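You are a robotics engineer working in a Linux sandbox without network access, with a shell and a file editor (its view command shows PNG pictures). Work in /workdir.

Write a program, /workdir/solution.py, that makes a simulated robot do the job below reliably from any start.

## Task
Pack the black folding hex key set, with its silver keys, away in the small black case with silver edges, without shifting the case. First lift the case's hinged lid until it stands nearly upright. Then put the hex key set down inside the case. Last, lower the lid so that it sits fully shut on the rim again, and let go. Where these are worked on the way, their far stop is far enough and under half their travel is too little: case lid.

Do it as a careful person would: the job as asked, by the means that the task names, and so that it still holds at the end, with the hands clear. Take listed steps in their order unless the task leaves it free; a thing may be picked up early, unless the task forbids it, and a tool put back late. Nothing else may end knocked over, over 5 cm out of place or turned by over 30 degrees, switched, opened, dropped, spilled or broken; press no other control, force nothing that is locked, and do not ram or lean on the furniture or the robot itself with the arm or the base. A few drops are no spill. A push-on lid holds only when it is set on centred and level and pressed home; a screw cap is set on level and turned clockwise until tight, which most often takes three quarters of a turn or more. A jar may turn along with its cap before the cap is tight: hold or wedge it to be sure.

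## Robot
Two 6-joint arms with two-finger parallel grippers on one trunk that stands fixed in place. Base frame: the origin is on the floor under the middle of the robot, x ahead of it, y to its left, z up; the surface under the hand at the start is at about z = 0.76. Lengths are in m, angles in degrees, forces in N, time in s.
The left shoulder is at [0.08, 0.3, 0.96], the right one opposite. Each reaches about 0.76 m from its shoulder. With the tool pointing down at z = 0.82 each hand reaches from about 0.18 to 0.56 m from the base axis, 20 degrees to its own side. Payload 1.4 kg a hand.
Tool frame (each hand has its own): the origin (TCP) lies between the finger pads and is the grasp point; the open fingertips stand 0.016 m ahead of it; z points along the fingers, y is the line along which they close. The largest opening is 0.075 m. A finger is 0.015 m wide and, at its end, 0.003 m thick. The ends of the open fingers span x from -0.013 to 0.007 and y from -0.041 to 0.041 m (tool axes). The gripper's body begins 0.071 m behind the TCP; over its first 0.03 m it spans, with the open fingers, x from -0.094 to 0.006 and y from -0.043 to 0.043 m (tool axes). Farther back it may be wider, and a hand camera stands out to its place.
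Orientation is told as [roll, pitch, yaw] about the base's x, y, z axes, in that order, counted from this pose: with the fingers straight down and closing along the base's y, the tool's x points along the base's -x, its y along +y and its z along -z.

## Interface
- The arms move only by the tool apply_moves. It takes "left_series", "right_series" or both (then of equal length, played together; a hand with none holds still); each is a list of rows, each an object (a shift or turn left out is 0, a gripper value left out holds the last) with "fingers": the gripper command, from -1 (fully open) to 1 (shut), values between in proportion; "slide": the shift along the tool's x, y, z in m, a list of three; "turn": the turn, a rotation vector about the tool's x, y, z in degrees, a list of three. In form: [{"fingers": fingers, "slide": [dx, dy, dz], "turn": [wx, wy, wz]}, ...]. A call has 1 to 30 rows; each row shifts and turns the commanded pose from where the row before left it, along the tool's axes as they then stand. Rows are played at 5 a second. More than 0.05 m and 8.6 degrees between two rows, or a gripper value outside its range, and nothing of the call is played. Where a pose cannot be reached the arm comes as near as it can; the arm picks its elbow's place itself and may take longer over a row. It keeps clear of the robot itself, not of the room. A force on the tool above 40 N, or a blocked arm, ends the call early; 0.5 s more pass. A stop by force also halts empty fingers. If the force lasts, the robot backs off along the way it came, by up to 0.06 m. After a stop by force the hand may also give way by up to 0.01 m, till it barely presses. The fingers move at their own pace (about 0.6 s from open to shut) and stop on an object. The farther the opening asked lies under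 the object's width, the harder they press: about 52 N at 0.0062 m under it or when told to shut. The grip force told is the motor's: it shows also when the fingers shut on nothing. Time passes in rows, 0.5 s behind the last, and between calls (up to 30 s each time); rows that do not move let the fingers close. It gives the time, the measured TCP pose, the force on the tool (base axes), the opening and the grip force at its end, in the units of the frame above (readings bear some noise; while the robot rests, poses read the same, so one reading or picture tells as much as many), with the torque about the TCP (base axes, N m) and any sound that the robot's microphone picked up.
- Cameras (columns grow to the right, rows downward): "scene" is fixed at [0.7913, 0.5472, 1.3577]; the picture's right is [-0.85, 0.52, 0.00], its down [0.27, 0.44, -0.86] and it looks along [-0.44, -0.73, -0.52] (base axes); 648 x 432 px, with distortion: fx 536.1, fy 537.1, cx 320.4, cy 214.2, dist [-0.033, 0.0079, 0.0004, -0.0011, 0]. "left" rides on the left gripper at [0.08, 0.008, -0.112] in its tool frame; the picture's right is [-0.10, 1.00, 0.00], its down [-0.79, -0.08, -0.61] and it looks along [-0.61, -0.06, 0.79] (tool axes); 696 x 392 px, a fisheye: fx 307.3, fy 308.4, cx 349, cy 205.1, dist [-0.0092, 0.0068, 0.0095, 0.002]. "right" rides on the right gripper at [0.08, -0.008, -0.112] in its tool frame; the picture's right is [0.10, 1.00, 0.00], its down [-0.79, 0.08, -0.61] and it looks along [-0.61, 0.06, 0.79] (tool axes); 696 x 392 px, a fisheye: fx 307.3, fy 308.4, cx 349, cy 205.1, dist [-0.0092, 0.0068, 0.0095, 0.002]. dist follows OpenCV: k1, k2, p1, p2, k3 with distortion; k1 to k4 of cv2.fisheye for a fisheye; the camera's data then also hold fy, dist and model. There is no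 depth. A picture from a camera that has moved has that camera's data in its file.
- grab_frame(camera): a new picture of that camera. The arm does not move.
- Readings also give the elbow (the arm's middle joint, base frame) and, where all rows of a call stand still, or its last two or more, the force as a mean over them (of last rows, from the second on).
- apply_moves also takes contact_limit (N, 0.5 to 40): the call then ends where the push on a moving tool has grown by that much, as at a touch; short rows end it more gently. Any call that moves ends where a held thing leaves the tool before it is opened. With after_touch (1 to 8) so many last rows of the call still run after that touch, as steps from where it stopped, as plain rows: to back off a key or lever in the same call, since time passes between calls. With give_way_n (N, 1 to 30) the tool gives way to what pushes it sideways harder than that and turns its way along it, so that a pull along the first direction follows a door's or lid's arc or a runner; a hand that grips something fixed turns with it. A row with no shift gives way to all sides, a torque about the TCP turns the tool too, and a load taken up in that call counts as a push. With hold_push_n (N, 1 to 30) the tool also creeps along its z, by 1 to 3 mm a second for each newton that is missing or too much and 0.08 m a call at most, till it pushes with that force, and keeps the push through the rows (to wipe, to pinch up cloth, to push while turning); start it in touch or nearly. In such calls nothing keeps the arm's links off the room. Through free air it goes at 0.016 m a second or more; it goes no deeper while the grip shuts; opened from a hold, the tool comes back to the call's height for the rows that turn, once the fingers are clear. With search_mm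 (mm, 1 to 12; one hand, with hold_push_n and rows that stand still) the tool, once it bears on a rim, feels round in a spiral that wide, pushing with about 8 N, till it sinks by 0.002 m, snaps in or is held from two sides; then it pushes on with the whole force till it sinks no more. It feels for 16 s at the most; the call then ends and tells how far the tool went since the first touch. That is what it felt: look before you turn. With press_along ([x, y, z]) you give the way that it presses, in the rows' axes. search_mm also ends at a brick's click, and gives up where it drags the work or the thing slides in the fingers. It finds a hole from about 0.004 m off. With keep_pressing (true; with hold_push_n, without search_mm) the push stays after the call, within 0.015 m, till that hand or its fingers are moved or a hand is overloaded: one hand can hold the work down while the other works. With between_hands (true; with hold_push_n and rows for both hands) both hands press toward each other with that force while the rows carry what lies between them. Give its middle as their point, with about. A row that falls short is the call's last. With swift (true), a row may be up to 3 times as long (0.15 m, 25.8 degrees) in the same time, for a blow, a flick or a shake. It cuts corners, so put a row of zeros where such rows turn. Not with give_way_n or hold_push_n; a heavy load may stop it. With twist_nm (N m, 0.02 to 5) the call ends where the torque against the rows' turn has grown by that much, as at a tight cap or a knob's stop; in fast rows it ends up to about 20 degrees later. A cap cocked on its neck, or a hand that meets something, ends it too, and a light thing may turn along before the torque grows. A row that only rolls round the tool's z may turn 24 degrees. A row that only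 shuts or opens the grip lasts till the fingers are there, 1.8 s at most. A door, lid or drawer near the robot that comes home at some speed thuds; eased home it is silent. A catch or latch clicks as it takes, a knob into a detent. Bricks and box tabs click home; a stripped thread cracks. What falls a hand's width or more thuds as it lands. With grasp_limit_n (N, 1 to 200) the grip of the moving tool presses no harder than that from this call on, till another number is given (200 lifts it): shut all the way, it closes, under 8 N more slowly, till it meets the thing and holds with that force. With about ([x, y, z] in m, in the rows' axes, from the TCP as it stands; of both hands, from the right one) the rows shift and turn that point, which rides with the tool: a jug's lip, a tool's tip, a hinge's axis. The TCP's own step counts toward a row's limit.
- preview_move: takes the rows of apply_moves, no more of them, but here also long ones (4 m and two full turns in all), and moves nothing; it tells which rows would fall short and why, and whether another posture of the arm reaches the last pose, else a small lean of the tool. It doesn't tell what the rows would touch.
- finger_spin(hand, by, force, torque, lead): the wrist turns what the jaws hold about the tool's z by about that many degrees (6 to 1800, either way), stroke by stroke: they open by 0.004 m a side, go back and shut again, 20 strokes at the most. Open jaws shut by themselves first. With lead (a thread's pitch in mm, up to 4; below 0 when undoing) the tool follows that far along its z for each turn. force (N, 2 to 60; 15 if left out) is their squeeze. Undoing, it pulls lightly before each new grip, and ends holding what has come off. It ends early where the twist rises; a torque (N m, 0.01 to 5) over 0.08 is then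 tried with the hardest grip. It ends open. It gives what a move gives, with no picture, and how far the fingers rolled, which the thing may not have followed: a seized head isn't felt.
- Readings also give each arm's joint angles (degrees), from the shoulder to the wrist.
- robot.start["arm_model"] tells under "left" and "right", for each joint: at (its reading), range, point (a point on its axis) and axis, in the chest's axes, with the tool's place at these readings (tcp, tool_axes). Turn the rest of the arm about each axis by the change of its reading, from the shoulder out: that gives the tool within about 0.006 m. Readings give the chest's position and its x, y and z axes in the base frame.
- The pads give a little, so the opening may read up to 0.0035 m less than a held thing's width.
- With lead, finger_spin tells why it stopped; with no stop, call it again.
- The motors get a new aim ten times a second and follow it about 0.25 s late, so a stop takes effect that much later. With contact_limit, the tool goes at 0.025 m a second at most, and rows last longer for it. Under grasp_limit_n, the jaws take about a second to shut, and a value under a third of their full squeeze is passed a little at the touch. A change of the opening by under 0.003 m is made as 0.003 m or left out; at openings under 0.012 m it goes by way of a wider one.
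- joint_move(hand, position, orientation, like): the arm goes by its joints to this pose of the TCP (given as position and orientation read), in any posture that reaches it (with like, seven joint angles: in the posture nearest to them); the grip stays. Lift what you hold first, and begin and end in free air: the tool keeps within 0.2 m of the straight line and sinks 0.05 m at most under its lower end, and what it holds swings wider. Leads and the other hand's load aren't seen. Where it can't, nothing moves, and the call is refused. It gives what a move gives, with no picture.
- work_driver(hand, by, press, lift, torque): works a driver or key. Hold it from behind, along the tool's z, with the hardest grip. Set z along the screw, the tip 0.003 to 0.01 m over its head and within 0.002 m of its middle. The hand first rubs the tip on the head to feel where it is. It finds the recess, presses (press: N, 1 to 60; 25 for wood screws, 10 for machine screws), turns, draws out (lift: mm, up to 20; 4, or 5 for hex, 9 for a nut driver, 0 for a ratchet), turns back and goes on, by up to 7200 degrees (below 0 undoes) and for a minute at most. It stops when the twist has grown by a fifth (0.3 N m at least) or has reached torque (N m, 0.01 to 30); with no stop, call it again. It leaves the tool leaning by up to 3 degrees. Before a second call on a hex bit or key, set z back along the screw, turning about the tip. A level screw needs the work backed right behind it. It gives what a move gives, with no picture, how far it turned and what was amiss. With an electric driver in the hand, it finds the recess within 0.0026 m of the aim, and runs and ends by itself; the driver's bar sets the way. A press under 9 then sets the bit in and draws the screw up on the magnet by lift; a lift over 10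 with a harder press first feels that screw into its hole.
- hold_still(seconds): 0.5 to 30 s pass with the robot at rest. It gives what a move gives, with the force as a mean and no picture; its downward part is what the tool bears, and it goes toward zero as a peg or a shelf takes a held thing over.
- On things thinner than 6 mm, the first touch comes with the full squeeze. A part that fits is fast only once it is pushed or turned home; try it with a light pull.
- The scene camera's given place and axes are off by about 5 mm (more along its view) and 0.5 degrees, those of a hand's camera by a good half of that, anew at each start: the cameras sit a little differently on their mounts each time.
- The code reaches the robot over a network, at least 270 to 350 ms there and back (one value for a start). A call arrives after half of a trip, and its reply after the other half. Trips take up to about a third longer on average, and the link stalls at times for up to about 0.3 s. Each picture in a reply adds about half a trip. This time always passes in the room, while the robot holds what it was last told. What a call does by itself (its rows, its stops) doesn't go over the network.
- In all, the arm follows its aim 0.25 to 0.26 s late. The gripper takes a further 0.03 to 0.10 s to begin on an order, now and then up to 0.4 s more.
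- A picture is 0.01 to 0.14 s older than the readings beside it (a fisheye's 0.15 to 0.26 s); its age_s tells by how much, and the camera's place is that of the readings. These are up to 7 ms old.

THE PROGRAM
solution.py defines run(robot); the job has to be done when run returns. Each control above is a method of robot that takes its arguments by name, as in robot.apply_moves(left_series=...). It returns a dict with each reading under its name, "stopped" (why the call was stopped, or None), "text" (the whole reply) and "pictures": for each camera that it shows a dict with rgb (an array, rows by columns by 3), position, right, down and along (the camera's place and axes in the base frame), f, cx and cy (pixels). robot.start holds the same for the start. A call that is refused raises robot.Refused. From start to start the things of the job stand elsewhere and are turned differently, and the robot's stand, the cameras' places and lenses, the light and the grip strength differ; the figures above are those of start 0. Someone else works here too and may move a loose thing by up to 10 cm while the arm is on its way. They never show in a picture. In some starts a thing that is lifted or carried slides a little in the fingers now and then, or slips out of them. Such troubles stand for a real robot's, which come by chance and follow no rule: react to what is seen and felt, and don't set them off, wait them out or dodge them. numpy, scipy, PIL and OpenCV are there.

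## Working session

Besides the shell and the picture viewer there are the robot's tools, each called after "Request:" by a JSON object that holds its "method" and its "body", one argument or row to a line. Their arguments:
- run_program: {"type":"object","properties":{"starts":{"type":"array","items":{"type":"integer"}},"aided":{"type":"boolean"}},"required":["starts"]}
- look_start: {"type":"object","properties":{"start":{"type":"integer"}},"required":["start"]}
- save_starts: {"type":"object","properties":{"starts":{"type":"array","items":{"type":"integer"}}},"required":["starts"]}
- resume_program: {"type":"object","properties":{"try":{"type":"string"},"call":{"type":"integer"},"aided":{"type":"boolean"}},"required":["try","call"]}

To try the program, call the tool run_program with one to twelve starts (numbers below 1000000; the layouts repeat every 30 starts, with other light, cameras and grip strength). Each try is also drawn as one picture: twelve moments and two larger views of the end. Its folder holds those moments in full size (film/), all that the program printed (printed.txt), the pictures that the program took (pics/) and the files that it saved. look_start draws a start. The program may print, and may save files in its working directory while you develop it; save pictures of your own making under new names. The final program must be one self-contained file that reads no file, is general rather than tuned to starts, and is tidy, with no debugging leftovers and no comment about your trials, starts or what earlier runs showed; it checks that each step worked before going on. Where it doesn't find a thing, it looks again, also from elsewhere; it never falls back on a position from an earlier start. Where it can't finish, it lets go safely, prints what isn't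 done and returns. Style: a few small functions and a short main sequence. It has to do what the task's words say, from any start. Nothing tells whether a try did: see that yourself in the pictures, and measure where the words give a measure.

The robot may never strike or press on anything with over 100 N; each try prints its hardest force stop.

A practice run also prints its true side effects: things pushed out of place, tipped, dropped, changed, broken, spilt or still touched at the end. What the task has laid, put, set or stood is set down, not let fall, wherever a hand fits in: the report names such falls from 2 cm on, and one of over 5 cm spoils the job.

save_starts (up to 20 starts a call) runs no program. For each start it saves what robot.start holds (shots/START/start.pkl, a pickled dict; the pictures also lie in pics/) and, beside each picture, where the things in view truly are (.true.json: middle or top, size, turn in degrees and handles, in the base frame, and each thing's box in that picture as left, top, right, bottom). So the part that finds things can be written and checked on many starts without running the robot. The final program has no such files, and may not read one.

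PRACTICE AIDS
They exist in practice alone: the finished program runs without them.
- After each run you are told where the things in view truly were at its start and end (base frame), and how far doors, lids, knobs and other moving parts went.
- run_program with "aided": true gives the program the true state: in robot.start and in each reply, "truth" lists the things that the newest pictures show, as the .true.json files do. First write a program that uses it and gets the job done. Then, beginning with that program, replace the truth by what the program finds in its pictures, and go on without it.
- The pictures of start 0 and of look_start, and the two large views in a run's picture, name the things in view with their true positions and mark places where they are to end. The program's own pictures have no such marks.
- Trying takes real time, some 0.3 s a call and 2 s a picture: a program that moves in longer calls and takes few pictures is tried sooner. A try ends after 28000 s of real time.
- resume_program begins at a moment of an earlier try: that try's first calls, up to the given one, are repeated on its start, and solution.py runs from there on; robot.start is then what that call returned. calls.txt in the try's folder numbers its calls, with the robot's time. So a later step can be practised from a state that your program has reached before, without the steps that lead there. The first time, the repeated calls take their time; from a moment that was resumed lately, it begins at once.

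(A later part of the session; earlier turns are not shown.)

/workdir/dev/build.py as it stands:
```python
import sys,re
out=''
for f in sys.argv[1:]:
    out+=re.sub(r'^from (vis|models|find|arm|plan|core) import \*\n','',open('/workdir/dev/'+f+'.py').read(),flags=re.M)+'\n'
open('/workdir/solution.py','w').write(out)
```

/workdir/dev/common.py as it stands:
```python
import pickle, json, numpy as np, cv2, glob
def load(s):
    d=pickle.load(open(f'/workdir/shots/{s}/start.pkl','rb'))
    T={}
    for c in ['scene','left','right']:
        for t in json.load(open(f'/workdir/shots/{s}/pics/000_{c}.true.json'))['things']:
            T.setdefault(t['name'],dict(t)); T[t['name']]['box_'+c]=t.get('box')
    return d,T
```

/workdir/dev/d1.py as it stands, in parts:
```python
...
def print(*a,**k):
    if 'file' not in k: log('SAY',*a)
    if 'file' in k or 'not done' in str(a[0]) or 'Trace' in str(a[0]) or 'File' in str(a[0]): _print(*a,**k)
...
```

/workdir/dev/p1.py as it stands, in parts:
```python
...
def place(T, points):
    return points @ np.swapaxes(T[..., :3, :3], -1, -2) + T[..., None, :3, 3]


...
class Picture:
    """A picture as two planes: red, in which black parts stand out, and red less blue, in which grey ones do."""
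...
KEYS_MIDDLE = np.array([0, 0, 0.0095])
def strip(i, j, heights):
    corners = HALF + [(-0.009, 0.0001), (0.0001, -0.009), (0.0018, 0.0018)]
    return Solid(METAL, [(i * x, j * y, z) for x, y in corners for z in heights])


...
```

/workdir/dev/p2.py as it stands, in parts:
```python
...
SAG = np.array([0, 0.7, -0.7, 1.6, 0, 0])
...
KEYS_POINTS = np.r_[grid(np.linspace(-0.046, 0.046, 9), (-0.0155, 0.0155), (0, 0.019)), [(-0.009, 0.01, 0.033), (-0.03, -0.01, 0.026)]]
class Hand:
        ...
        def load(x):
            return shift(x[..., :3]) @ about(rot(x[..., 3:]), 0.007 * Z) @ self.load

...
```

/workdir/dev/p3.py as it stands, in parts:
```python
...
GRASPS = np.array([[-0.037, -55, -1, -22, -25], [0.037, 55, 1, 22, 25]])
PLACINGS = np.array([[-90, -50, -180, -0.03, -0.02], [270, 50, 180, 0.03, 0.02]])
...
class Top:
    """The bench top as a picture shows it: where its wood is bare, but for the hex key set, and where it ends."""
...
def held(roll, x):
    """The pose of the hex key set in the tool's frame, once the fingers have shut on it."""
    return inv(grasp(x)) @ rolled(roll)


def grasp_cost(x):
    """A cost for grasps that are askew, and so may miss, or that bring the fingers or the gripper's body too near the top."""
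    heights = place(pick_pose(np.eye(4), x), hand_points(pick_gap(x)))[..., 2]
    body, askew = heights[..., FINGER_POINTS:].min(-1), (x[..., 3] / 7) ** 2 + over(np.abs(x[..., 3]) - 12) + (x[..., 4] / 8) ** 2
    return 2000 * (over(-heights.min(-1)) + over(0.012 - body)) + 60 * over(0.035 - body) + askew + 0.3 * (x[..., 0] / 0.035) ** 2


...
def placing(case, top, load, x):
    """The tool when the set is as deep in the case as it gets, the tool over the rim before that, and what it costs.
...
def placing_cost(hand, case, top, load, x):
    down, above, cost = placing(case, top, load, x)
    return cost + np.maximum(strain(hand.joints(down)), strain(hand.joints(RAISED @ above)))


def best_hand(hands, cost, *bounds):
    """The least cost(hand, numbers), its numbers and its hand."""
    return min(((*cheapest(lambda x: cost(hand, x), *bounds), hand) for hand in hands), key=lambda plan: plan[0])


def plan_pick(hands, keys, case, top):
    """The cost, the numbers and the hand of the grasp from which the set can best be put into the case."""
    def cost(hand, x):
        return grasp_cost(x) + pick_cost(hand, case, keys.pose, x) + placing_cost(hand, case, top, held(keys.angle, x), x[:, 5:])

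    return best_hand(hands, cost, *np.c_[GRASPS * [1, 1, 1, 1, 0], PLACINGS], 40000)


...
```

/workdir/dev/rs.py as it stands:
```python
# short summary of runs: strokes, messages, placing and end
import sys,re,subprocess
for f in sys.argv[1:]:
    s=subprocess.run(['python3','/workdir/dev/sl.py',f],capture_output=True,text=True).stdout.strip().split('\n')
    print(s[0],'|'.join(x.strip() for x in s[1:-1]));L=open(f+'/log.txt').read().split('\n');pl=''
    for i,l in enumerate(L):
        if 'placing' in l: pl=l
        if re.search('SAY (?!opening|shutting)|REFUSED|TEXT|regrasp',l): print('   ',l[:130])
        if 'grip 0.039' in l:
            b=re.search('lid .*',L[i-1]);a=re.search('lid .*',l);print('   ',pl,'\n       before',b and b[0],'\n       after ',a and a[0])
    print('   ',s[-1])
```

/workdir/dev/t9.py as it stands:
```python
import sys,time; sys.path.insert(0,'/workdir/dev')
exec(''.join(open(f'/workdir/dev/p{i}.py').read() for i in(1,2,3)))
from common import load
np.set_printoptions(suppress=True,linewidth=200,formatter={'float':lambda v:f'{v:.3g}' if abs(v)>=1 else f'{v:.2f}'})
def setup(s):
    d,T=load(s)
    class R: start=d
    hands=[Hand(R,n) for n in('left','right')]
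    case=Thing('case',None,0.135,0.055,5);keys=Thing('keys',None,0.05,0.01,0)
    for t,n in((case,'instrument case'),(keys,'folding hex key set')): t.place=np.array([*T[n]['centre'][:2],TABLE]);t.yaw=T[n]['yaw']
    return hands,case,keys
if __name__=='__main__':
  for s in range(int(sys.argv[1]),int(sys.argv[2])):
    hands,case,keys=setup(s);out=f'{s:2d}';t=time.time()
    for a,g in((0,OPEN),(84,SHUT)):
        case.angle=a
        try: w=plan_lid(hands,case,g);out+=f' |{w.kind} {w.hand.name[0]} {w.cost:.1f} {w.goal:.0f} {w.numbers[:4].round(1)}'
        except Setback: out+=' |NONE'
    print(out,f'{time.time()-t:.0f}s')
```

```bash
cd /workdir && python3 dev/rs.py runs/038*; for f in runs/038*; do echo $f; awk '{print}' $f/log.txt | grep -o "^\[[0-9]*\].*case \[[^]]*\]" | sed -E 's/^(\[[0-9]+\]) +([a-z]+ ?[a-z]*).*case (\[[^]]*\]).*/\1 \2 \3/' | python3 -c "
import sys,re,numpy as np
last=np.zeros(3)
for l in sys.stdin:
    m=re.findall(r'\[([^]]*)\]',l);v=np.array(m[-1].split(),float)
    if np.linalg.norm(v-last)>6: print('   jump',l.strip(),'from',last)
    last=v
"; done
```

```text
== runs/038_start301 5 pinch r p-23 s0.1 g47 -0->-0 d[ 1. 69.] y0 z0 [the case was not clearly seen from close]|14 pinch r p-23 s0.0 g47 -0->47 d[-1.  1.] y0 z0|45 lift l p10 s-0.0 g86 47->88 d[0. 0.] y0 z0|126 push r p53 s0.1 g-3 88->-0 d[ 1. -1.] y0 z1
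    [118] placing [1.5 34.6 10.8 9.9 3.8] low 15 mid [9.9 3.8 51.5] 
       before lid 88 case [-0.0 69.3 0.0] y0 hex [10.6 2.1 54.0] y1 t32 
       after  lid 88 case [-0.0 67.9 0.0] y-1 hex [-0.2 14.1 15.0] y-3 t0
    [168] end lid -0 case [0.7 67.2 0.0] y-1 hex [-0.2 14.1 15.0] y-3 t0
== runs/038_start302 13 draw r p-58 s0.3 g86 -0->68 d[-1.  1.] y2 z0 [the held thing left the tool]|45 lift r p3 s-0.0 g86 68->88 d[0. 0.] y0 z0|158 push l p35 s0.0 g-3 88->-0 d[0. 0.] y0 z0
    [122] SAY putting the hex key set in: the case was not clearly seen from close by
    [148] placing [-3.5 -1.4 6.6 -7.6 -3.0] low 62 mid [-7.6 -3.0 74.0] 
       before lid 88 case [-0.7 0.7 0.0] y2 hex [-7.8 -0.2 73.0] y-2 t7 
       after  lid 88 case [-1.4 1.5 0.0] y1 hex [-11.4 12.6 16.0] y2 t0
    [198] end lid -0 case [-2.0 2.2 0.0] y0 hex [-11.6 12.4 15.0] y2 t0
== runs/038_start303 5 pinch r p50 s0.0 g47 -0->48 d[-0. -2.] y2 z0|37 lift r p13 s0.2 g86 48->87 d[-66. -39.] y-4 z0|124 push r p32 s0.1 g-3 88->-0 d[0. 0.] y0 z0
    [88] REFUSED joint_move it found no way there; nothing moved
    [115] placing [-1.6 -50.0 22.4 -15.0 1.4] low 12 mid [-15.0 1.4 56.3] 
       before lid 87 case [-66.0 -41.0 0.0] y-2 hex [-16.1 2.4 55.0] y-2 t53 
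       after  lid 88 case [-66.0 -41.0 0.0] y-2 hex [11.9 3.4 15.0] y10 t0
    [165] end lid -0 case [-66.0 -41.0 0.0] y-2 hex [11.9 3.4 15.0] y10 t0
== runs/038_start304 5 pinch l p51 s-0.0 g47 -0->44 d[-1.  1.] y0 z0|36 lift l p12 s0.1 g86 44->88 d[0. 0.] y0 z0|126 push r p25 s0.6 g-3 88->-0 d[ 1. -0.] y1 z0
    [65] regrasp 22.7 left [-6.5 -41.1 0.3 -6.2 -4.1 -248.2 -363.5 -115.9]
    [114] placing [174.3 10.8 -41.7 -6.7 3.2] low 60 mid [-6.7 3.2 85.5] 
       before lid 88 case [-0.6 0.8 0.0] y0 hex [-3.2 2.6 89.0] y176 t42 
       after  lid 88 case [0.0 0.0 0.0] y0 hex [9.6 -7.8 20.0] y-178 t90
    [167] end lid -0 case [1.4 -0.2 0.0] y1 hex [10.1 -8.8 20.0] y-179 t90
== runs/038_start306 5 pinch l p50 s-0.1 g47 -0->44 d[-0.  1.] y-1 z0|35 lift l p12 s0.1 g86 44->86 d[0. 0.] y0 z0|119 push r p39 s0.0 g-3 88->-0 d[0. 0.] y0 z0
    [111] placing [173.8 31.4 -11.5 7.1 2.5] low 15 mid [7.1 2.5 49.9] 
       before lid 86 case [-0.1 1.4 0.0] y-1 hex [2.6 3.1 51.0] y174 t35 
       after  lid 87 case [-0.1 1.4 0.0] y-1 hex [12.3 -2.5 15.0] y172 t0
    [160] end lid -0 case [-0.1 1.4 0.0] y-1 hex [12.3 -2.5 15.0] y172 t0
== runs/038_start307 9 pinch r p51 s-0.2 g47 -0->44 d[ 0. -1.] y1 z0|38 lift r p11 s0.1 g86 44->87 d[1. 1.] y0 z0|128 push l p16 s0.1 g-3 86->-0 d[0. 0.] y0 z0
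    [117] placing [171.4 49.9 -25.4 -16.1 -3.4] low 26 mid [-16.1 -3.4 71.0] 
       before lid 87 case [0.8 -0.6 0.0] y1 hex [-11.0 -3.0 72.0] y174 t52 
       after  lid 86 case [0.0 0.0 0.0] y1 hex [11.4 -4.8 15.0] y179 t0
    [168] end lid -0 case [0.0 0.0 0.0] y1 hex [10.8 -5.6 15.0] y179 t0
runs/038_start301
   jump [11] move  [0.7 68.6 0.0] from [0. 0. 0.]
runs/038_start302
runs/038_start303
   jump [41] r case [-66.0 -41.0 0.0] from [-0. -2.  0.]
runs/038_start304
runs/038_start306
runs/038_start307
```

```bash
cd /workdir/dev && cat t61.py; echo -----; cat t62.py; ls ../shots | head -80 | tr '\n' ' '
```

```text
# pick/placing plans with the nearest approach to the pad
import sys
src=open('/workdir/dev/t9.py').read().split("if __name__")[0]
code=''.join(open(f'/workdir/dev/p{i}.py').read() for i in(1,2,3))
for a in sys.argv[2:]:
    o,n=a.split('=>');assert o in code,o;code=code.replace(o,n)
exec(src.replace("''.join(open(f'/workdir/dev/p{i}.py').read() for i in(1,2,3))","code"))
exec(open('/workdir/dev/t59.py').read().split("if __name__")[0].replace('from t9 import *',''))
for s in eval(sys.argv[1]):
    hands,case,keys=setup(s);case.angle=86;o=origin(load(s)[1])
    for h in hands: h.offsets=SAG
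    top=Top(Picture(load(s)[0]["pictures"]["scene"]),keys)
    def rep():
        c,x,h=plan_pick(hands,keys,case,top);ld=held(0,x);down,above,pc=placing(case,top,ld,x[None,5:]);T=inv(case.pose)@down[0]
        d=[min(dist(body(h,h.joints(W),0.039),o,k).min() for k in ('pad','cyl'))*1e3 for W in(down[0],pick_pose(keys.pose,x))]
        return c,f'{h.name[0]} {c:4.1f} low {place(T@ld,KEYS_POINTS)[:,2].min()*1e3:3.0f} slope {x[6]:3.0f} near {d[0]:3.0f} {d[1]:3.0f} z {place(down[0],SHUT_HAND[64:])[:,2].min()*1e3:.0f}'
    c,t=rep()
    if c>16:
        c2,h,x,lying=plan_regrasp(hands,keys,case,top)
        if c2<0.6*c: keys.place,keys.yaw=lying[:3,3],x[7];t+=' | '+rep()[1]
    print(f'{s:2}',t,flush=True)
-----
# lid plans with the nearest approach to other things
from t59 import *
for s in eval(sys.argv[1]):
    hands,case,keys=setup(s);o=origin(load(s)[1]);out=[]
    for a,goal in((0,OPEN),(47,OPEN),(72,OPEN),(88,SHUT),(40,SHUT)):
        case.angle=a;w=plan_lid(hands,case,goal,[])
        if w is None: out.append('none'.ljust(26));continue
        P=np.concatenate([body(w.hand,w.hand.joints(w.pose(over(an),aw)),w.gap) for an,aw in [(w.start,0.04),(w.goal,0.035)]+[(b,0) for b in np.linspace(w.start,w.goal,6)]])
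        d,k=min((dist(P,o,k).min(),k) for k in REL)
        out.append(f"{w.kind[:4]} {w.hand.name[0]} {w.cost:.1f} g{w.goal:.0f} {f'{k} {d*1e3:.0f}' if d<0.03 else ''}".ljust(26))
    print(f'{s:2}',*out,flush=True)
0 1 10 11 12 13 14 15 16 17 18 19 2 20 21 22 23 24 25 26 27 28 29 3 4 5 6 7 8 9 
```

```bash
cd /workdir/dev && cat t9.py | head -30; cat > t70.py <<'E'
# fall heights of the direct plan and of the plan with the ideal grasp
import sys
src=open('/workdir/dev/t9.py').read().split("if __name__")[0]
code=''.join(open(f'/workdir/dev/p{i}.py').read() for i in(1,2,3))
for a in sys.argv[2:]:
    o,n=a.split('=>');assert o in code,o;code=code.replace(o,n)
exec(src.replace("''.join(open(f'/workdir/dev/p{i}.py').read() for i in(1,2,3))","code"))
for s in eval(sys.argv[1]):
    hands,case,keys=setup(s);case.angle=86
    for h in hands: h.offsets=SAG
    top=Top(Picture(load(s)[0]["pictures"]["scene"]),keys)
    def rep(c,x,h):
        ld=held(0,x);down,above,pc=placing(case,top,ld,x[None,5:]);T=inv(case.pose)@down[0]
        return f'{h.name[0]} {c:4.1f} low {place(T@ld,KEYS_POINTS)[:,2].min()*1e3-4:3.0f} mid {place(T@ld,KEYS_MIDDLE)[0,2]*1e3-14:3.0f} slope {x[6]:3.0f} tilt {x[1]:3.0f} along {x[0]*1e3:3.0f}'
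    t=rep(*plan_pick(hands,keys,case,top))
    def packing(hand, x): return grasp_cost(x) + placing_cost(hand, case, top, held(keys.angle, x), x[:, 5:])
    t+=' | '+rep(*best_hand(hands, packing, *np.c_[GRASPS * [1, 0.8, 1, 0, 0], PLACINGS], 40000))
    print(f'{s:2} {case.place[0]:.2f} {case.place[1]:5.2f} {case.yaw:4.0f}',t,flush=True)
E
export OMP_NUM_THREADS=1 OPENBLAS_NUM_THREADS=1; (python3 t70.py 'range(15)' > /tmp/a.txt &  python3 t70.py 'range(15,30)' > /tmp/b.txt; wait); cat /tmp/a.txt /tmp/b.txt
```

```text
import sys,time; sys.path.insert(0,'/workdir/dev')
exec(''.join(open(f'/workdir/dev/p{i}.py').read() for i in(1,2,3)))
from common import load
np.set_printoptions(suppress=True,linewidth=200,formatter={'float':lambda v:f'{v:.3g}' if abs(v)>=1 else f'{v:.2f}'})
def setup(s):
    d,T=load(s)
    class R: start=d
    hands=[Hand(R,n) for n in('left','right')]
    case=Thing('case',None,0.135,0.055,5);keys=Thing('keys',None,0.05,0.01,0)
    for t,n in((case,'instrument case'),(keys,'folding hex key set')): t.place=np.array([*T[n]['centre'][:2],TABLE]);t.yaw=T[n]['yaw']
    return hands,case,keys
if __name__=='__main__':
  for s in range(int(sys.argv[1]),int(sys.argv[2])):
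    hands,case,keys=setup(s);out=f'{s:2d}';t=time.time()
    for a,g in((0,OPEN),(84,SHUT)):
        case.angle=a
        try: w=plan_lid(hands,case,g);out+=f' |{w.kind} {w.hand.name[0]} {w.cost:.1f} {w.goal:.0f} {w.numbers[:4].round(1)}'
        except Setback: out+=' |NONE'
    print(out,f'{time.time()-t:.0f}s')
 0 0.58 -0.16 -135 r  6.5 low  26 mid  43 slope -18 tilt  38 along  36 | r  4.5 low  10 mid  40 slope -43 tilt   8 along  37
 1 0.38 -0.17  135 l  5.9 low  13 mid  43 slope  42 tilt  -6 along -32 | r  4.1 low   7 mid  40 slope -50 tilt  23 along  37
 2 0.64 -0.07   47 r 14.5 low  61 mid  69 slope  -8 tilt -35 along -24 | r 12.6 low  36 mid  67 slope -48 tilt  -4 along  26
 3 0.56 -0.10  -90 r  5.0 low  13 mid  41 slope -38 tilt  -2 along  35 | r  4.2 low  11 mid  42 slope -42 tilt   9 along  37
 4 0.61 -0.06 -127 l 13.8 low  50 mid  67 slope  14 tilt   4 along -33 | r  5.7 low  12 mid  41 slope  40 tilt   2 along -37
 5 0.37 -0.17   32 r  5.9 low  22 mid  43 slope  26 tilt -12 along -33 | r  3.6 low   7 mid  41 slope -50 tilt  29 along  37
 6 0.50 -0.21 -139 r  5.3 low  17 mid  44 slope  33 tilt -38 along -23 | r  3.1 low   5 mid  39 slope  50 tilt -17 along -37
 7 0.67  0.06  -54 l  8.7 low  17 mid  49 slope  48 tilt   7 along -37 | l  9.4 low  19 mid  54 slope  50 tilt  -3 along -28
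 8 0.73  0.06   93 l 37.5 low 116 mid 149 slope  49 tilt  36 along -25 | l 36.3 low 106 mid 140 slope  50 tilt  30 along -35
 9 0.61 -0.16   67 l 52.6 low 142 mid 175 slope -49 tilt -45 along  -1 | r 16.2 low  46 mid  77 slope  46 tilt  10 along -26
10 0.61 -0.12   71 r 18.3 low  74 mid  80 slope  -8 tilt -34 along -36 | r 15.4 low  43 mid  67 slope -33 tilt -27 along  33
11 0.71  0.05 -146 l 14.5 low  61 mid  74 slope   7 tilt -38 along -27 | l 11.4 low  22 mid  57 slope -48 tilt -12 along  34
12 0.39 -0.25 -135 r  4.0 low   9 mid  37 slope  37 tilt  -8 along -35 | r  3.3 low   8 mid  39 slope -42 tilt  17 along  37
13 0.59 -0.03  -30 l 11.0 low  27 mid  49 slope -29 tilt -31 along  37 | l  6.3 low   7 mid  39 slope -47 tilt  -1 along  37
14 0.65  0.07  -71 l  9.5 low  34 mid  52 slope  17 tilt -38 along -36 | l  6.3 low  13 mid  46 slope  46 tilt  -1 along -37
15 0.68  0.18  177 l 10.3 low  46 mid  55 slope   8 tilt -40 along -35 | l  7.9 low  19 mid  50 slope  47 tilt   1 along -37
16 0.44 -0.03  -71 l  4.1 low   9 mid  40 slope -42 tilt  13 along  36 | l  3.0 low   2 mid  36 slope -50 tilt  22 along  37
17 0.71  0.03 -102 l 17.5 low  46 mid  70 slope -24 tilt -37 along  34 | r 18.2 low  71 mid  80 slope   2 tilt -44 along -21
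18 0.53  0.02   72 r 13.0 low  58 mid  63 slope   4 tilt  37 along  -3 | r  9.3 low  23 mid  55 slope -48 tilt  -0 along  36
19 0.60 -0.07   28 r  9.2 low  31 mid  54 slope -29 tilt -12 along  14 | r  6.4 low  19 mid  48 slope -41 tilt  -4 along  34
20 0.68  0.12   62 r 29.1 low  82 mid 104 slope -29 tilt -43 along -32 | r 32.8 low 103 mid 135 slope -50 tilt -33 along  37
21 0.47 -0.17 -142 r  4.4 low   2 mid  32 slope -42 tilt  32 along  35 | r  3.8 low   7 mid  38 slope  43 tilt -17 along -37
22 0.43 -0.16 -149 r  8.1 low  46 mid  51 slope   2 tilt  -8 along -12 | r  3.1 low   3 mid  37 slope -50 tilt  20 along  37
23 0.73  0.08   60 l 45.7 low 117 mid 150 slope -50 tilt -37 along  23 | r 35.0 low  94 mid 117 slope -32 tilt -43 along -37
24 0.64  0.03  175 l 11.3 low  45 mid  55 slope  -8 tilt  38 along  32 | l  6.8 low  14 mid  49 slope -50 tilt   7 along  30
25 0.65  0.03   89 l 33.1 low 104 mid 133 slope  43 tilt  35 along -37 | l 30.8 low  98 mid 130 slope  49 tilt  21 along -37
26 0.51 -0.10  162 r 10.1 low  49 mid  57 slope   5 tilt  21 along  10 | r  4.2 low   8 mid  41 slope  49 tilt  -7 along -37
27 0.60 -0.07  136 l 10.8 low  24 mid  56 slope -48 tilt -10 along  29 | l  9.4 low  17 mid  48 slope  47 tilt  11 along -34
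28 0.68  0.03   39 l 59.3 low 123 mid 148 slope -32 tilt -45 along  16 | r 18.8 low  71 mid  79 slope  -7 tilt -44 along -31
29 0.37 -0.18   53 r  5.3 low  18 mid  40 slope  28 tilt -33 along -29 | r  3.8 low   6 mid  39 slope  50 tilt -24 along -30
```

```bash
cd /workdir && python3 dev/build.py p1 p2 p3 p4 && python3 - <<'E'
import re,ast,collections
s=open('solution.py').read().rstrip('\n')+'\n'
s=re.sub(r'\n{4,}','\n\n\n',s)
open('solution.py','w').write(s)
t=ast.parse(s)
names=collections.Counter(re.findall(r'[A-Za-z_]\w*',s))
defs=set()
for n in ast.walk(t):
    if isinstance(n,(ast.FunctionDef,ast.ClassDef)): defs.add(n.name)
    if isinstance(n,ast.Name) and isinstance(n.ctx,ast.Store): defs.add(n.id)
    if isinstance(n,ast.Attribute) and isinstance(n.ctx,ast.Store): defs.add(n.attr)
    if isinstance(n,ast.alias): defs.add(n.asname or n.name)
    if isinstance(n,ast.arg): defs.add(n.arg)
print('used once:',[d for d in defs if names[d]<2])
for f in ast.walk(t):
    if isinstance(f,ast.FunctionDef):
        st={n.id for n in ast.walk(f) if isinstance(n,ast.Name) and isinstance(n.ctx,ast.Store)}|{a.arg for a in f.args.args}
        ld={n.id for n in ast.walk(f) if isinstance(n,ast.Name) and isinstance(n.ctx,ast.Load)}
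        if st-ld-{'_','self'}: print(f.name,st-ld)
print(len(s.split('\n')),max(map(len,s.split('\n'))))
E
mkdir -p dev/old/039 && cp solution.py dev/old/039/final.py && cp dev/p?.py dev/old/039/; grep -n "open(\|truth\|pickle\|imwrite" solution.py
```

```text
used once: ['run']
1207 156
```

Request:
{"method": "run_program", "body": {
  "starts": [308,309,310,311,312,313,314,315,316,317,318,319]
}}

```text
start 308: the program ran to its end; ended at 354 s after 174 calls; force stops 0; side effects: none; picture: runs/039_start308/film.png
truly, at the start (base frame, m): case lid middle [0.728, 0.059, 0.861], turned to -0.0 degrees (shut 0.0, open 88.0); folding hex key set middle [0.554, -0.016, 0.77], turned 95.0 degrees; instrument case middle [0.728, 0.059, 0.805], turned 93.0 degrees; cycle key middle [0.482, -0.392, 0.82], slid to -0.0 (shut 0.0, open 0.003); close key middle [0.506, -0.368, 0.82], slid to -0.0 (shut 0.0, open 0.003); mode switch middle [0.455, -0.421, 0.823], slid to 0.0 (shut 0.0, open 0.016); printed wedge middle [0.312, -0.24, 0.764], turned -135.0 degrees; open key middle [0.529, -0.345, 0.82], slid to -0.0 (shut 0.0, open 0.003); claw driver middle [0.502, -0.403, 0.788], turned -135.0 degrees; driver power switch middle [0.485, -0.451, 0.823], slid to 0.0 (shut 0.0, open 0.016); steel base plate middle [0.354, -0.527, 0.766], turned -135.0 degrees; wooden test cylinder middle [0.654, -0.449, 0.815], turned -135.0 degrees; thin hex key middle [0.549, -0.005, 0.782], turned to 13.0 degrees (shut 0.0, open 180.0); thick hex key middle [0.555, -0.008, 0.781], turned to 9.0 degrees (shut 0.0, open 180.0); thinnest hex key middle [0.544, -0.002, 0.782], turned to 17.0 degrees (shut 0.0, open 180.0); thickest hex key middle [0.561, -0.011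, 0.779], turned to 3.8 degrees (shut 0.0, open 180.0)
truly, at the end (base frame, m): case lid middle [0.72, 0.06, 0.861], turned to -0.0 degrees (shut 0.0, open 88.0); instrument case middle [0.72, 0.06, 0.805], turned 90.0 degrees; printed wedge middle [0.312, -0.24, 0.764], turned -135.0 degrees; mode switch middle [0.455, -0.421, 0.823], slid to 0.0 (shut 0.0, open 0.016); cycle key middle [0.482, -0.392, 0.82], slid to -0.0 (shut 0.0, open 0.003); close key middle [0.506, -0.368, 0.82], slid to -0.0 (shut 0.0, open 0.003); driver power switch middle [0.485, -0.451, 0.823], slid to 0.0 (shut 0.0, open 0.016); open key middle [0.529, -0.345, 0.82], slid to -0.0 (shut 0.0, open 0.003); claw driver middle [0.502, -0.403, 0.788], turned -135.0 degrees; steel base plate middle [0.354, -0.527, 0.766], turned -135.0 degrees
truly, parts that move: case lid turns from 0 (shut) to 88 (open) degrees: -0 at the start, -0 to 84.6 on the way, -0 at the end; cycle key slides from 0 (shut) to 3 (open) mm: -0 at the start, -0 to -0 on the way, -0 at the end; close key slides from 0 (shut) to 3 (open) mm: -0 at the start, -0 to -0 on the way, -0 at the end; mode switch slides from 0 (shut) to 16 (open) mm: 0 at the start, 0 to 0 on the way, 0 at the end; open key slides from 0 (shut) to 3 (open) mm: -0 at the start, -0 to -0 on the way, -0 at the end; driver power switch slides from 0 (shut) to 16 (open) mm: 0 at the start, 0 to 0 on the way, 0 at the end; thin hex key turns from 0 (shut) to 180 (open) degrees: 13 at the start, 12.5 to 13 on the way, 12.5 at the end; thick hex key turns from 0 (shut) to 180 (open) degrees: 9 at the start, 6.6 to 9 on the way, 6.6 at the end
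opening the lid: stopped in row 6 (left hand): the held thing left the tool; the commanded pose is now the measured one

start 309: the program ran to its end; ended at 535 s after 245 calls; force stops 0; side effects: none; picture: runs/039_start309/film.png
truly, at the start (base frame, m): case lid middle [0.611, -0.161, 0.861], turned to -0.0 degrees (shut 0.0, open 88.0); folding hex key set middle [0.663, 0.037, 0.77], turned -45.0 degrees; instrument case middle [0.611, -0.161, 0.805], turned 67.0 degrees; mode switch middle [0.491, -0.386, 0.823], slid to 0.0 (shut 0.0, open 0.016); cycle key middle [0.518, -0.356, 0.82], slid to -0.0 (shut 0.0, open 0.003); close key middle [0.541, -0.333, 0.82], slid to -0.0 (shut 0.0, open 0.003); printed wedge middle [0.347, -0.204, 0.764], turned -135.0 degrees; driver power switch middle [0.52, -0.416, 0.823], slid to 0.0 (shut 0.0, open 0.016); open key middle [0.564, -0.31, 0.82], slid to -0.0 (shut 0.0, open 0.003); claw driver middle [0.537, -0.368, 0.788], turned -135.0 degrees; steel base plate middle [0.39, -0.491, 0.766], turned -135.0 degrees; wooden test cylinder middle [0.689, -0.414, 0.815], turned -135.0 degrees; flat mailer middle [0.474, -0.647, 0.781], turned -107.0 degrees; socket middle [0.708, 0.1, 0.774], turned -135.0 degrees; driver mains cord middle [0.737, -0.487, 0.917]; thickest hex key middle [0.661, 0.029, 0.779], turned to 3.8 degrees (shut 0.0, open 180.0)
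truly, at the end (base frame, m): case lid middle [0.607, -0.162, 0.861], turned to -0.0 degrees (shut 0.0, open 88.0); folding hex key set middle [0.617, -0.152, 0.783], turned -103.0 degrees; instrument case middle [0.607, -0.161, 0.805], turned 65.0 degrees; mode switch middle [0.491, -0.386, 0.823], slid to 0.0 (shut 0.0, open 0.016); printed wedge middle [0.347, -0.204, 0.764], turned -135.0 degrees; cycle key middle [0.518, -0.356, 0.82], slid to -0.0 (shut 0.0, open 0.003); close key middle [0.541, -0.333, 0.82], slid to -0.0 (shut 0.0, open 0.003); driver power switch middle [0.52, -0.416, 0.823], slid to 0.0 (shut 0.0, open 0.016); open key middle [0.564, -0.31, 0.82], slid to -0.0 (shut 0.0, open 0.003); steel base plate middle [0.39, -0.491, 0.766], turned -135.0 degrees; claw driver middle [0.537, -0.368, 0.788], turned -135.0 degrees
truly, parts that move: case lid turns from 0 (shut) to 88 (open) degrees: -0 at the start, -0 to 88 on the way, -0 at the end; mode switch slides from 0 (shut) to 16 (open) mm: 0 at the start, 0 to 0 on the way, 0 at the end; cycle key slides from 0 (shut) to 3 (open) mm: -0 at the start, -0 to -0 on the way, -0 at the end; close key slides from 0 (shut) to 3 (open) mm: -0 at the start, -0 to -0 on the way, -0 at the end; driver power switch slides from 0 (shut) to 16 (open) mm: 0 at the start, 0 to 0 on the way, 0 at the end; open key slides from 0 (shut) to 3 (open) mm: -0 at the start, -0 to -0 on the way, -0 at the end; thickest hex key turns from 0 (shut) to 180 (open) degrees: 3.8 at the start, -0 to 3.8 on the way, 0.7 at the end; thick hex key turns from 0 (shut) to 180 (open) degrees: 9 at the start, 5.8 to 9 on the way, 6 at the end
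opening the lid: stopped in row 4 (right hand): the held thing left the tool; the commanded pose is now the measured one
putting the hex key set in: stopped in row 10 (left hand): the held thing left the tool; the commanded pose is now the measured one
putting the hex key set in: stopped in row 14 (left hand): the held thing left the tool; the commanded pose is now the measured one

start 310: the program ran to its end; ended at 340 s after 164 calls; force stops 0; side effects: none; picture: runs/039_start310/film.png
truly, at the start (base frame, m): case lid middle [0.606, -0.124, 0.861], turned to -0.0 degrees (shut 0.0, open 88.0); folding hex key set middle [0.474, -0.072, 0.77], turned -57.0 degrees; instrument case middle [0.606, -0.124, 0.805], turned 71.0 degrees; mode switch middle [0.491, -0.386, 0.823], slid to 0.0 (shut 0.0, open 0.016); cycle key middle [0.518, -0.356, 0.82], slid to -0.0 (shut 0.0, open 0.003); close key middle [0.541, -0.333, 0.82], slid to -0.0 (shut 0.0, open 0.003); printed wedge middle [0.347, -0.204, 0.764], turned -135.0 degrees; driver power switch middle [0.52, -0.416, 0.823], slid to 0.0 (shut 0.0, open 0.016); open key middle [0.564, -0.31, 0.82], slid to -0.0 (shut 0.0, open 0.003); claw driver middle [0.537, -0.368, 0.788], turned -135.0 degrees; steel base plate middle [0.39, -0.491, 0.766], turned -135.0 degrees; thickest hex key middle [0.47, -0.079, 0.779], turned to 3.8 degrees (shut 0.0, open 180.0); thick hex key middle [0.477, -0.079, 0.781], turned to 9.0 degrees (shut 0.0, open 180.0); thin hex key middle [0.484, -0.079, 0.782], turned to 13.0 degrees (shut 0.0, open 180.0); thinnest hex key middle [0.489, -0.08, 0.782], turned to 17.0 degrees (shut 0.0, open 180.0); wooden test cylinder middle [0.689, -0.414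, 0.815], turned -135.0 degrees
truly, at the end (base frame, m): case lid middle [0.599, -0.125, 0.861], turned to -0.0 degrees (shut 0.0, open 88.0); instrument case middle [0.599, -0.125, 0.805], turned 70.0 degrees; printed wedge middle [0.347, -0.204, 0.764], turned -135.0 degrees; mode switch middle [0.491, -0.386, 0.823], slid to 0.0 (shut 0.0, open 0.016); cycle key middle [0.518, -0.356, 0.82], slid to -0.0 (shut 0.0, open 0.003); close key middle [0.541, -0.333, 0.82], slid to -0.0 (shut 0.0, open 0.003); driver power switch middle [0.52, -0.416, 0.823], slid to 0.0 (shut 0.0, open 0.016); open key middle [0.564, -0.31, 0.82], slid to -0.0 (shut 0.0, open 0.003); steel base plate middle [0.39, -0.491, 0.766], turned -135.0 degrees; claw driver middle [0.537, -0.368, 0.788], turned -135.0 degrees
truly, parts that move: case lid turns from 0 (shut) to 88 (open) degrees: -0 at the start, -0 to 88 on the way, -0 at the end; mode switch slides from 0 (shut) to 16 (open) mm: 0 at the start, 0 to 0 on the way, 0 at the end; cycle key slides from 0 (shut) to 3 (open) mm: -0 at the start, -0 to -0 on the way, -0 at the end; close key slides from 0 (shut) to 3 (open) mm: -0 at the start, -0 to -0 on the way, -0 at the end; driver power switch slides from 0 (shut) to 16 (open) mm: 0 at the start, 0 to 0 on the way, 0 at the end; open key slides from 0 (shut) to 3 (open) mm: -0 at the start, -0 to -0 on the way, -0 at the end; thickest hex key turns from 0 (shut) to 180 (open) degrees: 3.8 at the start, 0 to 3.8 on the way, -0 at the end; thick hex key turns from 0 (shut) to 180 (open) degrees: 9 at the start, 7.2 to 9 on the way, 7.2 at the end
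opening the lid: stopped in row 11 (right hand): the held thing left the tool; the commanded pose is now the measured one

start 311: the program ran to its end; ended at 323 s after 166 calls; force stops 0; side effects: none; picture: runs/039_start311/film.png
truly, at the start (base frame, m): case lid middle [0.708, 0.055, 0.861], turned to -0.0 degrees (shut 0.0, open 88.0); folding hex key set middle [0.53, 0.107, 0.77], turned -9.0 degrees; instrument case middle [0.708, 0.054, 0.805], turned -146.0 degrees; mode switch middle [0.455, -0.351, 0.823], slid to 0.0 (shut 0.0, open 0.016); cycle key middle [0.482, -0.321, 0.82], slid to -0.0 (shut 0.0, open 0.003); close key middle [0.506, -0.298, 0.82], slid to -0.0 (shut 0.0, open 0.003); driver power switch middle [0.485, -0.38, 0.823], slid to 0.0 (shut 0.0, open 0.016); claw driver middle [0.502, -0.332, 0.788], turned -135.0 degrees; open key middle [0.529, -0.274, 0.82], slid to -0.0 (shut 0.0, open 0.003); printed wedge middle [0.312, -0.169, 0.764], turned -135.0 degrees; steel base plate middle [0.354, -0.456, 0.766], turned -135.0 degrees; thinnest hex key middle [0.546, 0.113, 0.782], turned to 17.0 degrees (shut 0.0, open 180.0); thin hex key middle [0.541, 0.11, 0.782], turned to 13.0 degrees (shut 0.0, open 180.0); thick hex key middle [0.537, 0.105, 0.781], turned to 9.0 degrees (shut 0.0, open 180.0); thickest hex key middle [0.532, 0.099, 0.779], turned to 3.8 degrees (shut 0.0, open 180.0); wooden test cylinder middle [0.654, -0.378, 0.815], turned -135.0 degrees
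truly, at the end (base frame, m): case lid middle [0.709, 0.054, 0.861], turned to -0.0 degrees (shut 0.0, open 88.0); folding hex key set middle [0.701, 0.042, 0.78], turned 39.0 degrees; instrument case middle [0.709, 0.054, 0.805], turned -147.0 degrees; mode switch middle [0.455, -0.351, 0.823], slid to 0.0 (shut 0.0, open 0.016); cycle key middle [0.482, -0.321, 0.82], slid to -0.0 (shut 0.0, open 0.003); driver power switch middle [0.485, -0.38, 0.823], slid to 0.0 (shut 0.0, open 0.016); close key middle [0.506, -0.298, 0.82], slid to -0.0 (shut 0.0, open 0.003); printed wedge middle [0.312, -0.169, 0.764], turned -135.0 degrees; open key middle [0.529, -0.274, 0.82], slid to -0.0 (shut 0.0, open 0.003); steel base plate middle [0.354, -0.456, 0.766], turned -135.0 degrees; claw driver middle [0.502, -0.332, 0.788], turned -135.0 degrees; plain carton middle [0.413, -0.694, 1.02], turned -107.0 degrees; wooden test cylinder middle [0.654, -0.378, 0.815], turned -135.0 degrees; supply carton middle [0.423, -0.689, 0.894], turned -107.0 degrees; flat mailer middle [0.439, -0.612, 0.781], turned -107.0 degrees
truly, parts that move: case lid turns from 0 (shut) to 88 (open) degrees: -0 at the start, -0 to 88 on the way, -0 at the end; mode switch slides from 0 (shut) to 16 (open) mm: 0 at the start, 0 to 0 on the way, 0 at the end; cycle key slides from 0 (shut) to 3 (open) mm: -0 at the start, -0 to -0 on the way, -0 at the end; close key slides from 0 (shut) to 3 (open) mm: -0 at the start, -0 to -0 on the way, -0 at the end; driver power switch slides from 0 (shut) to 16 (open) mm: 0 at the start, 0 to 0 on the way, 0 at the end; open key slides from 0 (shut) to 3 (open) mm: -0 at the start, -0 to -0 on the way, -0 at the end; thinnest hex key turns from 0 (shut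) to 180 (open) degrees: 17 at the start, 10.2 to 17 on the way, 10.2 at the end; thin hex key turns from 0 (shut) to 180 (open) degrees: 13 at the start, 12.7 to 13 on the way, 12.7 at the end

start 312: the program ran to its end; ended at 310 s after 163 calls; force stops 0; side effects: none; picture: runs/039_start312/film.png
truly, at the start (base frame, m): case lid middle [0.392, -0.253, 0.861], turned to -0.0 degrees (shut 0.0, open 88.0); folding hex key set middle [0.381, -0.124, 0.77], turned -163.0 degrees; instrument case middle [0.392, -0.253, 0.805], turned -135.0 degrees; mode switch middle [0.42, -0.386, 0.823], slid to 0.0 (shut 0.0, open 0.016); printed wedge middle [0.276, -0.204, 0.764], turned -135.0 degrees; cycle key middle [0.447, -0.356, 0.82], slid to -0.0 (shut 0.0, open 0.003); close key middle [0.47, -0.333, 0.82], slid to -0.0 (shut 0.0, open 0.003); driver power switch middle [0.45, -0.416, 0.823], slid to 0.0 (shut 0.0, open 0.016); claw driver middle [0.467, -0.368, 0.788], turned -135.0 degrees; open key middle [0.494, -0.31, 0.82], slid to -0.0 (shut 0.0, open 0.003); thinnest hex key middle [0.37, -0.137, 0.782], turned to 17.0 degrees (shut 0.0, open 180.0); thin hex key middle [0.372, -0.131, 0.782], turned to 13.0 degrees (shut 0.0, open 180.0); thick hex key middle [0.374, -0.125, 0.781], turned to 9.0 degrees (shut 0.0, open 180.0); thickest hex key middle [0.375, -0.118, 0.779], turned to 3.8 degrees (shut 0.0, open 180.0); steel base plate middle [0.319, -0.491, 0.766], turned -135.0 degrees; wooden test cylinder middle [0.619, -0.414, 0.815], turned -135.0 degrees
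truly, at the end (base frame, m): case lid middle [0.392, -0.253, 0.861], turned to -0.0 degrees (shut 0.0, open 88.0); folding hex key set middle [0.41, -0.25, 0.775], turned -136.0 degrees; instrument case middle [0.392, -0.253, 0.805], turned -136.0 degrees; mode switch middle [0.42, -0.386, 0.823], slid to 0.0 (shut 0.0, open 0.016); cycle key middle [0.447, -0.356, 0.82], slid to -0.0 (shut 0.0, open 0.003); thinnest hex key middle [0.406, -0.266, 0.787], turned to 16.8 degrees (shut 0.0, open 180.0); thin hex key middle [0.406, -0.261, 0.787], turned to 12.5 degrees (shut 0.0, open 180.0); close key middle [0.47, -0.333, 0.82], slid to -0.0 (shut 0.0, open 0.003); thick hex key middle [0.405, -0.254, 0.785], turned to 7.1 degrees (shut 0.0, open 180.0); thickest hex key middle [0.403, -0.247, 0.782], turned to -0.0 degrees (shut 0.0, open 180.0); driver power switch middle [0.45, -0.416, 0.823], slid to 0.0 (shut 0.0, open 0.016); open key middle [0.494, -0.31, 0.82], slid to -0.0 (shut 0.0, open 0.003); printed wedge middle [0.276, -0.204, 0.764], turned -135.0 degrees; claw driver middle [0.467, -0.368, 0.788], turned -135.0 degrees; steel base plate middle [0.319, -0.491, 0.766], turned -135.0 degrees; wooden test cylinder middle [0.619, -0.414, 0.815], turned -135.0 degrees
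truly, parts that move: case lid turns from 0 (shut) to 88 (open) degrees: -0 at the start, -0 to 87.2 on the way, -0 at the end; mode switch slides from 0 (shut) to 16 (open) mm: 0 at the start, 0 to 0 on the way, 0 at the end; cycle key slides from 0 (shut) to 3 (open) mm: -0 at the start, -0 to -0 on the way, -0 at the end; close key slides from 0 (shut) to 3 (open) mm: -0 at the start, -0 to -0 on the way, -0 at the end; driver power switch slides from 0 (shut) to 16 (open) mm: 0 at the start, 0 to 0 on the way, 0 at the end; open key slides from 0 (shut) to 3 (open) mm: -0 at the start, -0 to -0 on the way, -0 at the end; thinnest hex key turns from 0 (shut) to 180 (open) degrees: 17 at the start, 16.8 to 17 on the way, 16.8 at the end; thin hex key turns from 0 (shut) to 180 (open) degrees: 13 at the start, 12.5 to 13 on the way, 12.5 at the end
opening the lid: the arm fell short

start 313: the program ran to its end; ended at 311 s after 170 calls; force stops 0; side effects: none; picture: runs/039_start313/film.png
truly, at the start (base frame, m): case lid middle [0.589, -0.03, 0.861], turned to -0.0 degrees (shut 0.0, open 88.0); folding hex key set middle [0.61, 0.122, 0.77], turned -18.0 degrees; instrument case middle [0.589, -0.03, 0.805], turned -30.0 degrees; mode switch middle [0.455, -0.351, 0.823], slid to 0.0 (shut 0.0, open 0.016); cycle key middle [0.482, -0.321, 0.82], slid to -0.0 (shut 0.0, open 0.003); close key middle [0.506, -0.298, 0.82], slid to -0.0 (shut 0.0, open 0.003); driver power switch middle [0.485, -0.38, 0.823], slid to 0.0 (shut 0.0, open 0.016); claw driver middle [0.502, -0.332, 0.788], turned -135.0 degrees; open key middle [0.529, -0.274, 0.82], slid to -0.0 (shut 0.0, open 0.003); steel base plate middle [0.354, -0.456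, 0.766], turned -135.0 degrees; printed wedge middle [0.312, -0.169, 0.764], turned -135.0 degrees; wooden test cylinder middle [0.654, -0.378, 0.815], turned -135.0 degrees; thickest hex key middle [0.611, 0.114, 0.779], turned to 3.8 degrees (shut 0.0, open 180.0); thick hex key middle [0.617, 0.119, 0.781], turned to 9.0 degrees (shut 0.0, open 180.0); thin hex key middle [0.622, 0.122, 0.782], turned to 13.0 degrees (shut 0.0, open 180.0); thinnest hex key middle [0.626, 0.126, 0.782], turned to 17.0 degrees (shut 0.0, open 180.0)
truly, at the end (base frame, m): case lid middle [0.586, -0.028, 0.861], turned to -0.0 degrees (shut 0.0, open 88.0); instrument case middle [0.586, -0.028, 0.805], turned -32.0 degrees; mode switch middle [0.455, -0.351, 0.823], slid to 0.0 (shut 0.0, open 0.016); cycle key middle [0.482, -0.321, 0.82], slid to -0.0 (shut 0.0, open 0.003); driver power switch middle [0.485, -0.38, 0.823], slid to 0.0 (shut 0.0, open 0.016); close key middle [0.506, -0.298, 0.82], slid to -0.0 (shut 0.0, open 0.003); printed wedge middle [0.312, -0.169, 0.764], turned -135.0 degrees; open key middle [0.529, -0.274, 0.82], slid to -0.0 (shut 0.0, open 0.003); steel base plate middle [0.354, -0.456, 0.766], turned -135.0 degrees; claw driver middle [0.502, -0.332, 0.788], turned -135.0 degrees; plain carton middle [0.413, -0.694, 1.02], turned -107.0 degrees
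truly, parts that move: case lid turns from 0 (shut) to 88 (open) degrees: -0 at the start, -0 to 88 on the way, -0 at the end; mode switch slides from 0 (shut) to 16 (open) mm: 0 at the start, 0 to 0 on the way, 0 at the end; cycle key slides from 0 (shut) to 3 (open) mm: -0 at the start, -0 to -0 on the way, -0 at the end; close key slides from 0 (shut) to 3 (open) mm: -0 at the start, -0 to -0 on the way, -0 at the end; driver power switch slides from 0 (shut) to 16 (open) mm: 0 at the start, 0 to 0 on the way, 0 at the end; open key slides from 0 (shut) to 3 (open) mm: -0 at the start, -0 to -0 on the way, -0 at the end; thickest hex key turns from 0 (shut) to 180 (open) degrees: 3.8 at the start, -0 to 3.8 on the way, -0 at the end; thick hex key turns from 0 (shut) to 180 (open) degrees: 9 at the start, 7.4 to 9 on the way, 7.4 at the end
opening the lid: stopped in row 3 (right hand): the held thing left the tool; the commanded pose is now the measured one

start 314: the program ran to its end; ended at 322 s after 164 calls; force stops 0; side effects: none; picture: runs/039_start314/film.png
truly, at the start (base frame, m): case lid middle [0.649, 0.075, 0.861], turned to -0.0 degrees (shut 0.0, open 88.0); folding hex key set middle [0.665, 0.285, 0.77], turned 20.0 degrees; instrument case middle [0.649, 0.075, 0.805], turned -71.0 degrees; mode switch middle [0.42, -0.315, 0.823], slid to 0.0 (shut 0.0, open 0.016); cycle key middle [0.447, -0.286, 0.82], slid to -0.0 (shut 0.0, open 0.003); driver power switch middle [0.45, -0.345, 0.823], slid to 0.0 (shut 0.0, open 0.016); close key middle [0.47, -0.262, 0.82], slid to -0.0 (shut 0.0, open 0.003); claw driver middle [0.467, -0.297, 0.788], turned -135.0 degrees; open key middle [0.494, -0.239, 0.82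], slid to -0.0 (shut 0.0, open 0.003); steel base plate middle [0.319, -0.421, 0.766], turned -135.0 degrees; wooden test cylinder middle [0.619, -0.343, 0.815], turned -135.0 degrees; printed wedge middle [0.276, -0.134, 0.764], turned -135.0 degrees; thickest hex key middle [0.672, 0.28, 0.779], turned to 3.8 degrees (shut 0.0, open 180.0); thick hex key middle [0.673, 0.287, 0.781], turned to 9.0 degrees (shut 0.0, open 180.0); thin hex key middle [0.674, 0.293, 0.782], turned to 13.0 degrees (shut 0.0, open 180.0); flat mailer middle [0.403, -0.576, 0.781], turned -107.0 degrees
truly, at the end (base frame, m): case lid middle [0.651, 0.076, 0.861], turned to -0.0 degrees (shut 0.0, open 88.0); instrument case middle [0.651, 0.076, 0.805], turned -71.0 degrees; mode switch middle [0.42, -0.315, 0.823], slid to 0.0 (shut 0.0, open 0.016); cycle key middle [0.447, -0.286, 0.82], slid to -0.0 (shut 0.0, open 0.003); driver power switch middle [0.45, -0.345, 0.823], slid to 0.0 (shut 0.0, open 0.016); close key middle [0.47, -0.262, 0.82], slid to -0.0 (shut 0.0, open 0.003); open key middle [0.494, -0.239, 0.82], slid to -0.0 (shut 0.0, open 0.003); steel base plate middle [0.319, -0.421, 0.766], turned -135.0 degrees; claw driver middle [0.467, -0.297, 0.788], turned -135.0 degrees; printed wedge middle [0.276, -0.134, 0.764], turned -135.0 degrees; plain carton middle [0.378, -0.658, 1.02], turned -107.0 degrees; supply carton middle [0.388, -0.654, 0.894], turned -107.0 degrees; flat mailer middle [0.403, -0.576, 0.781], turned -107.0 degrees; wooden test cylinder middle [0.619, -0.343, 0.815], turned -135.0 degrees; driver mains cord middle [0.667, -0.416, 0.917]
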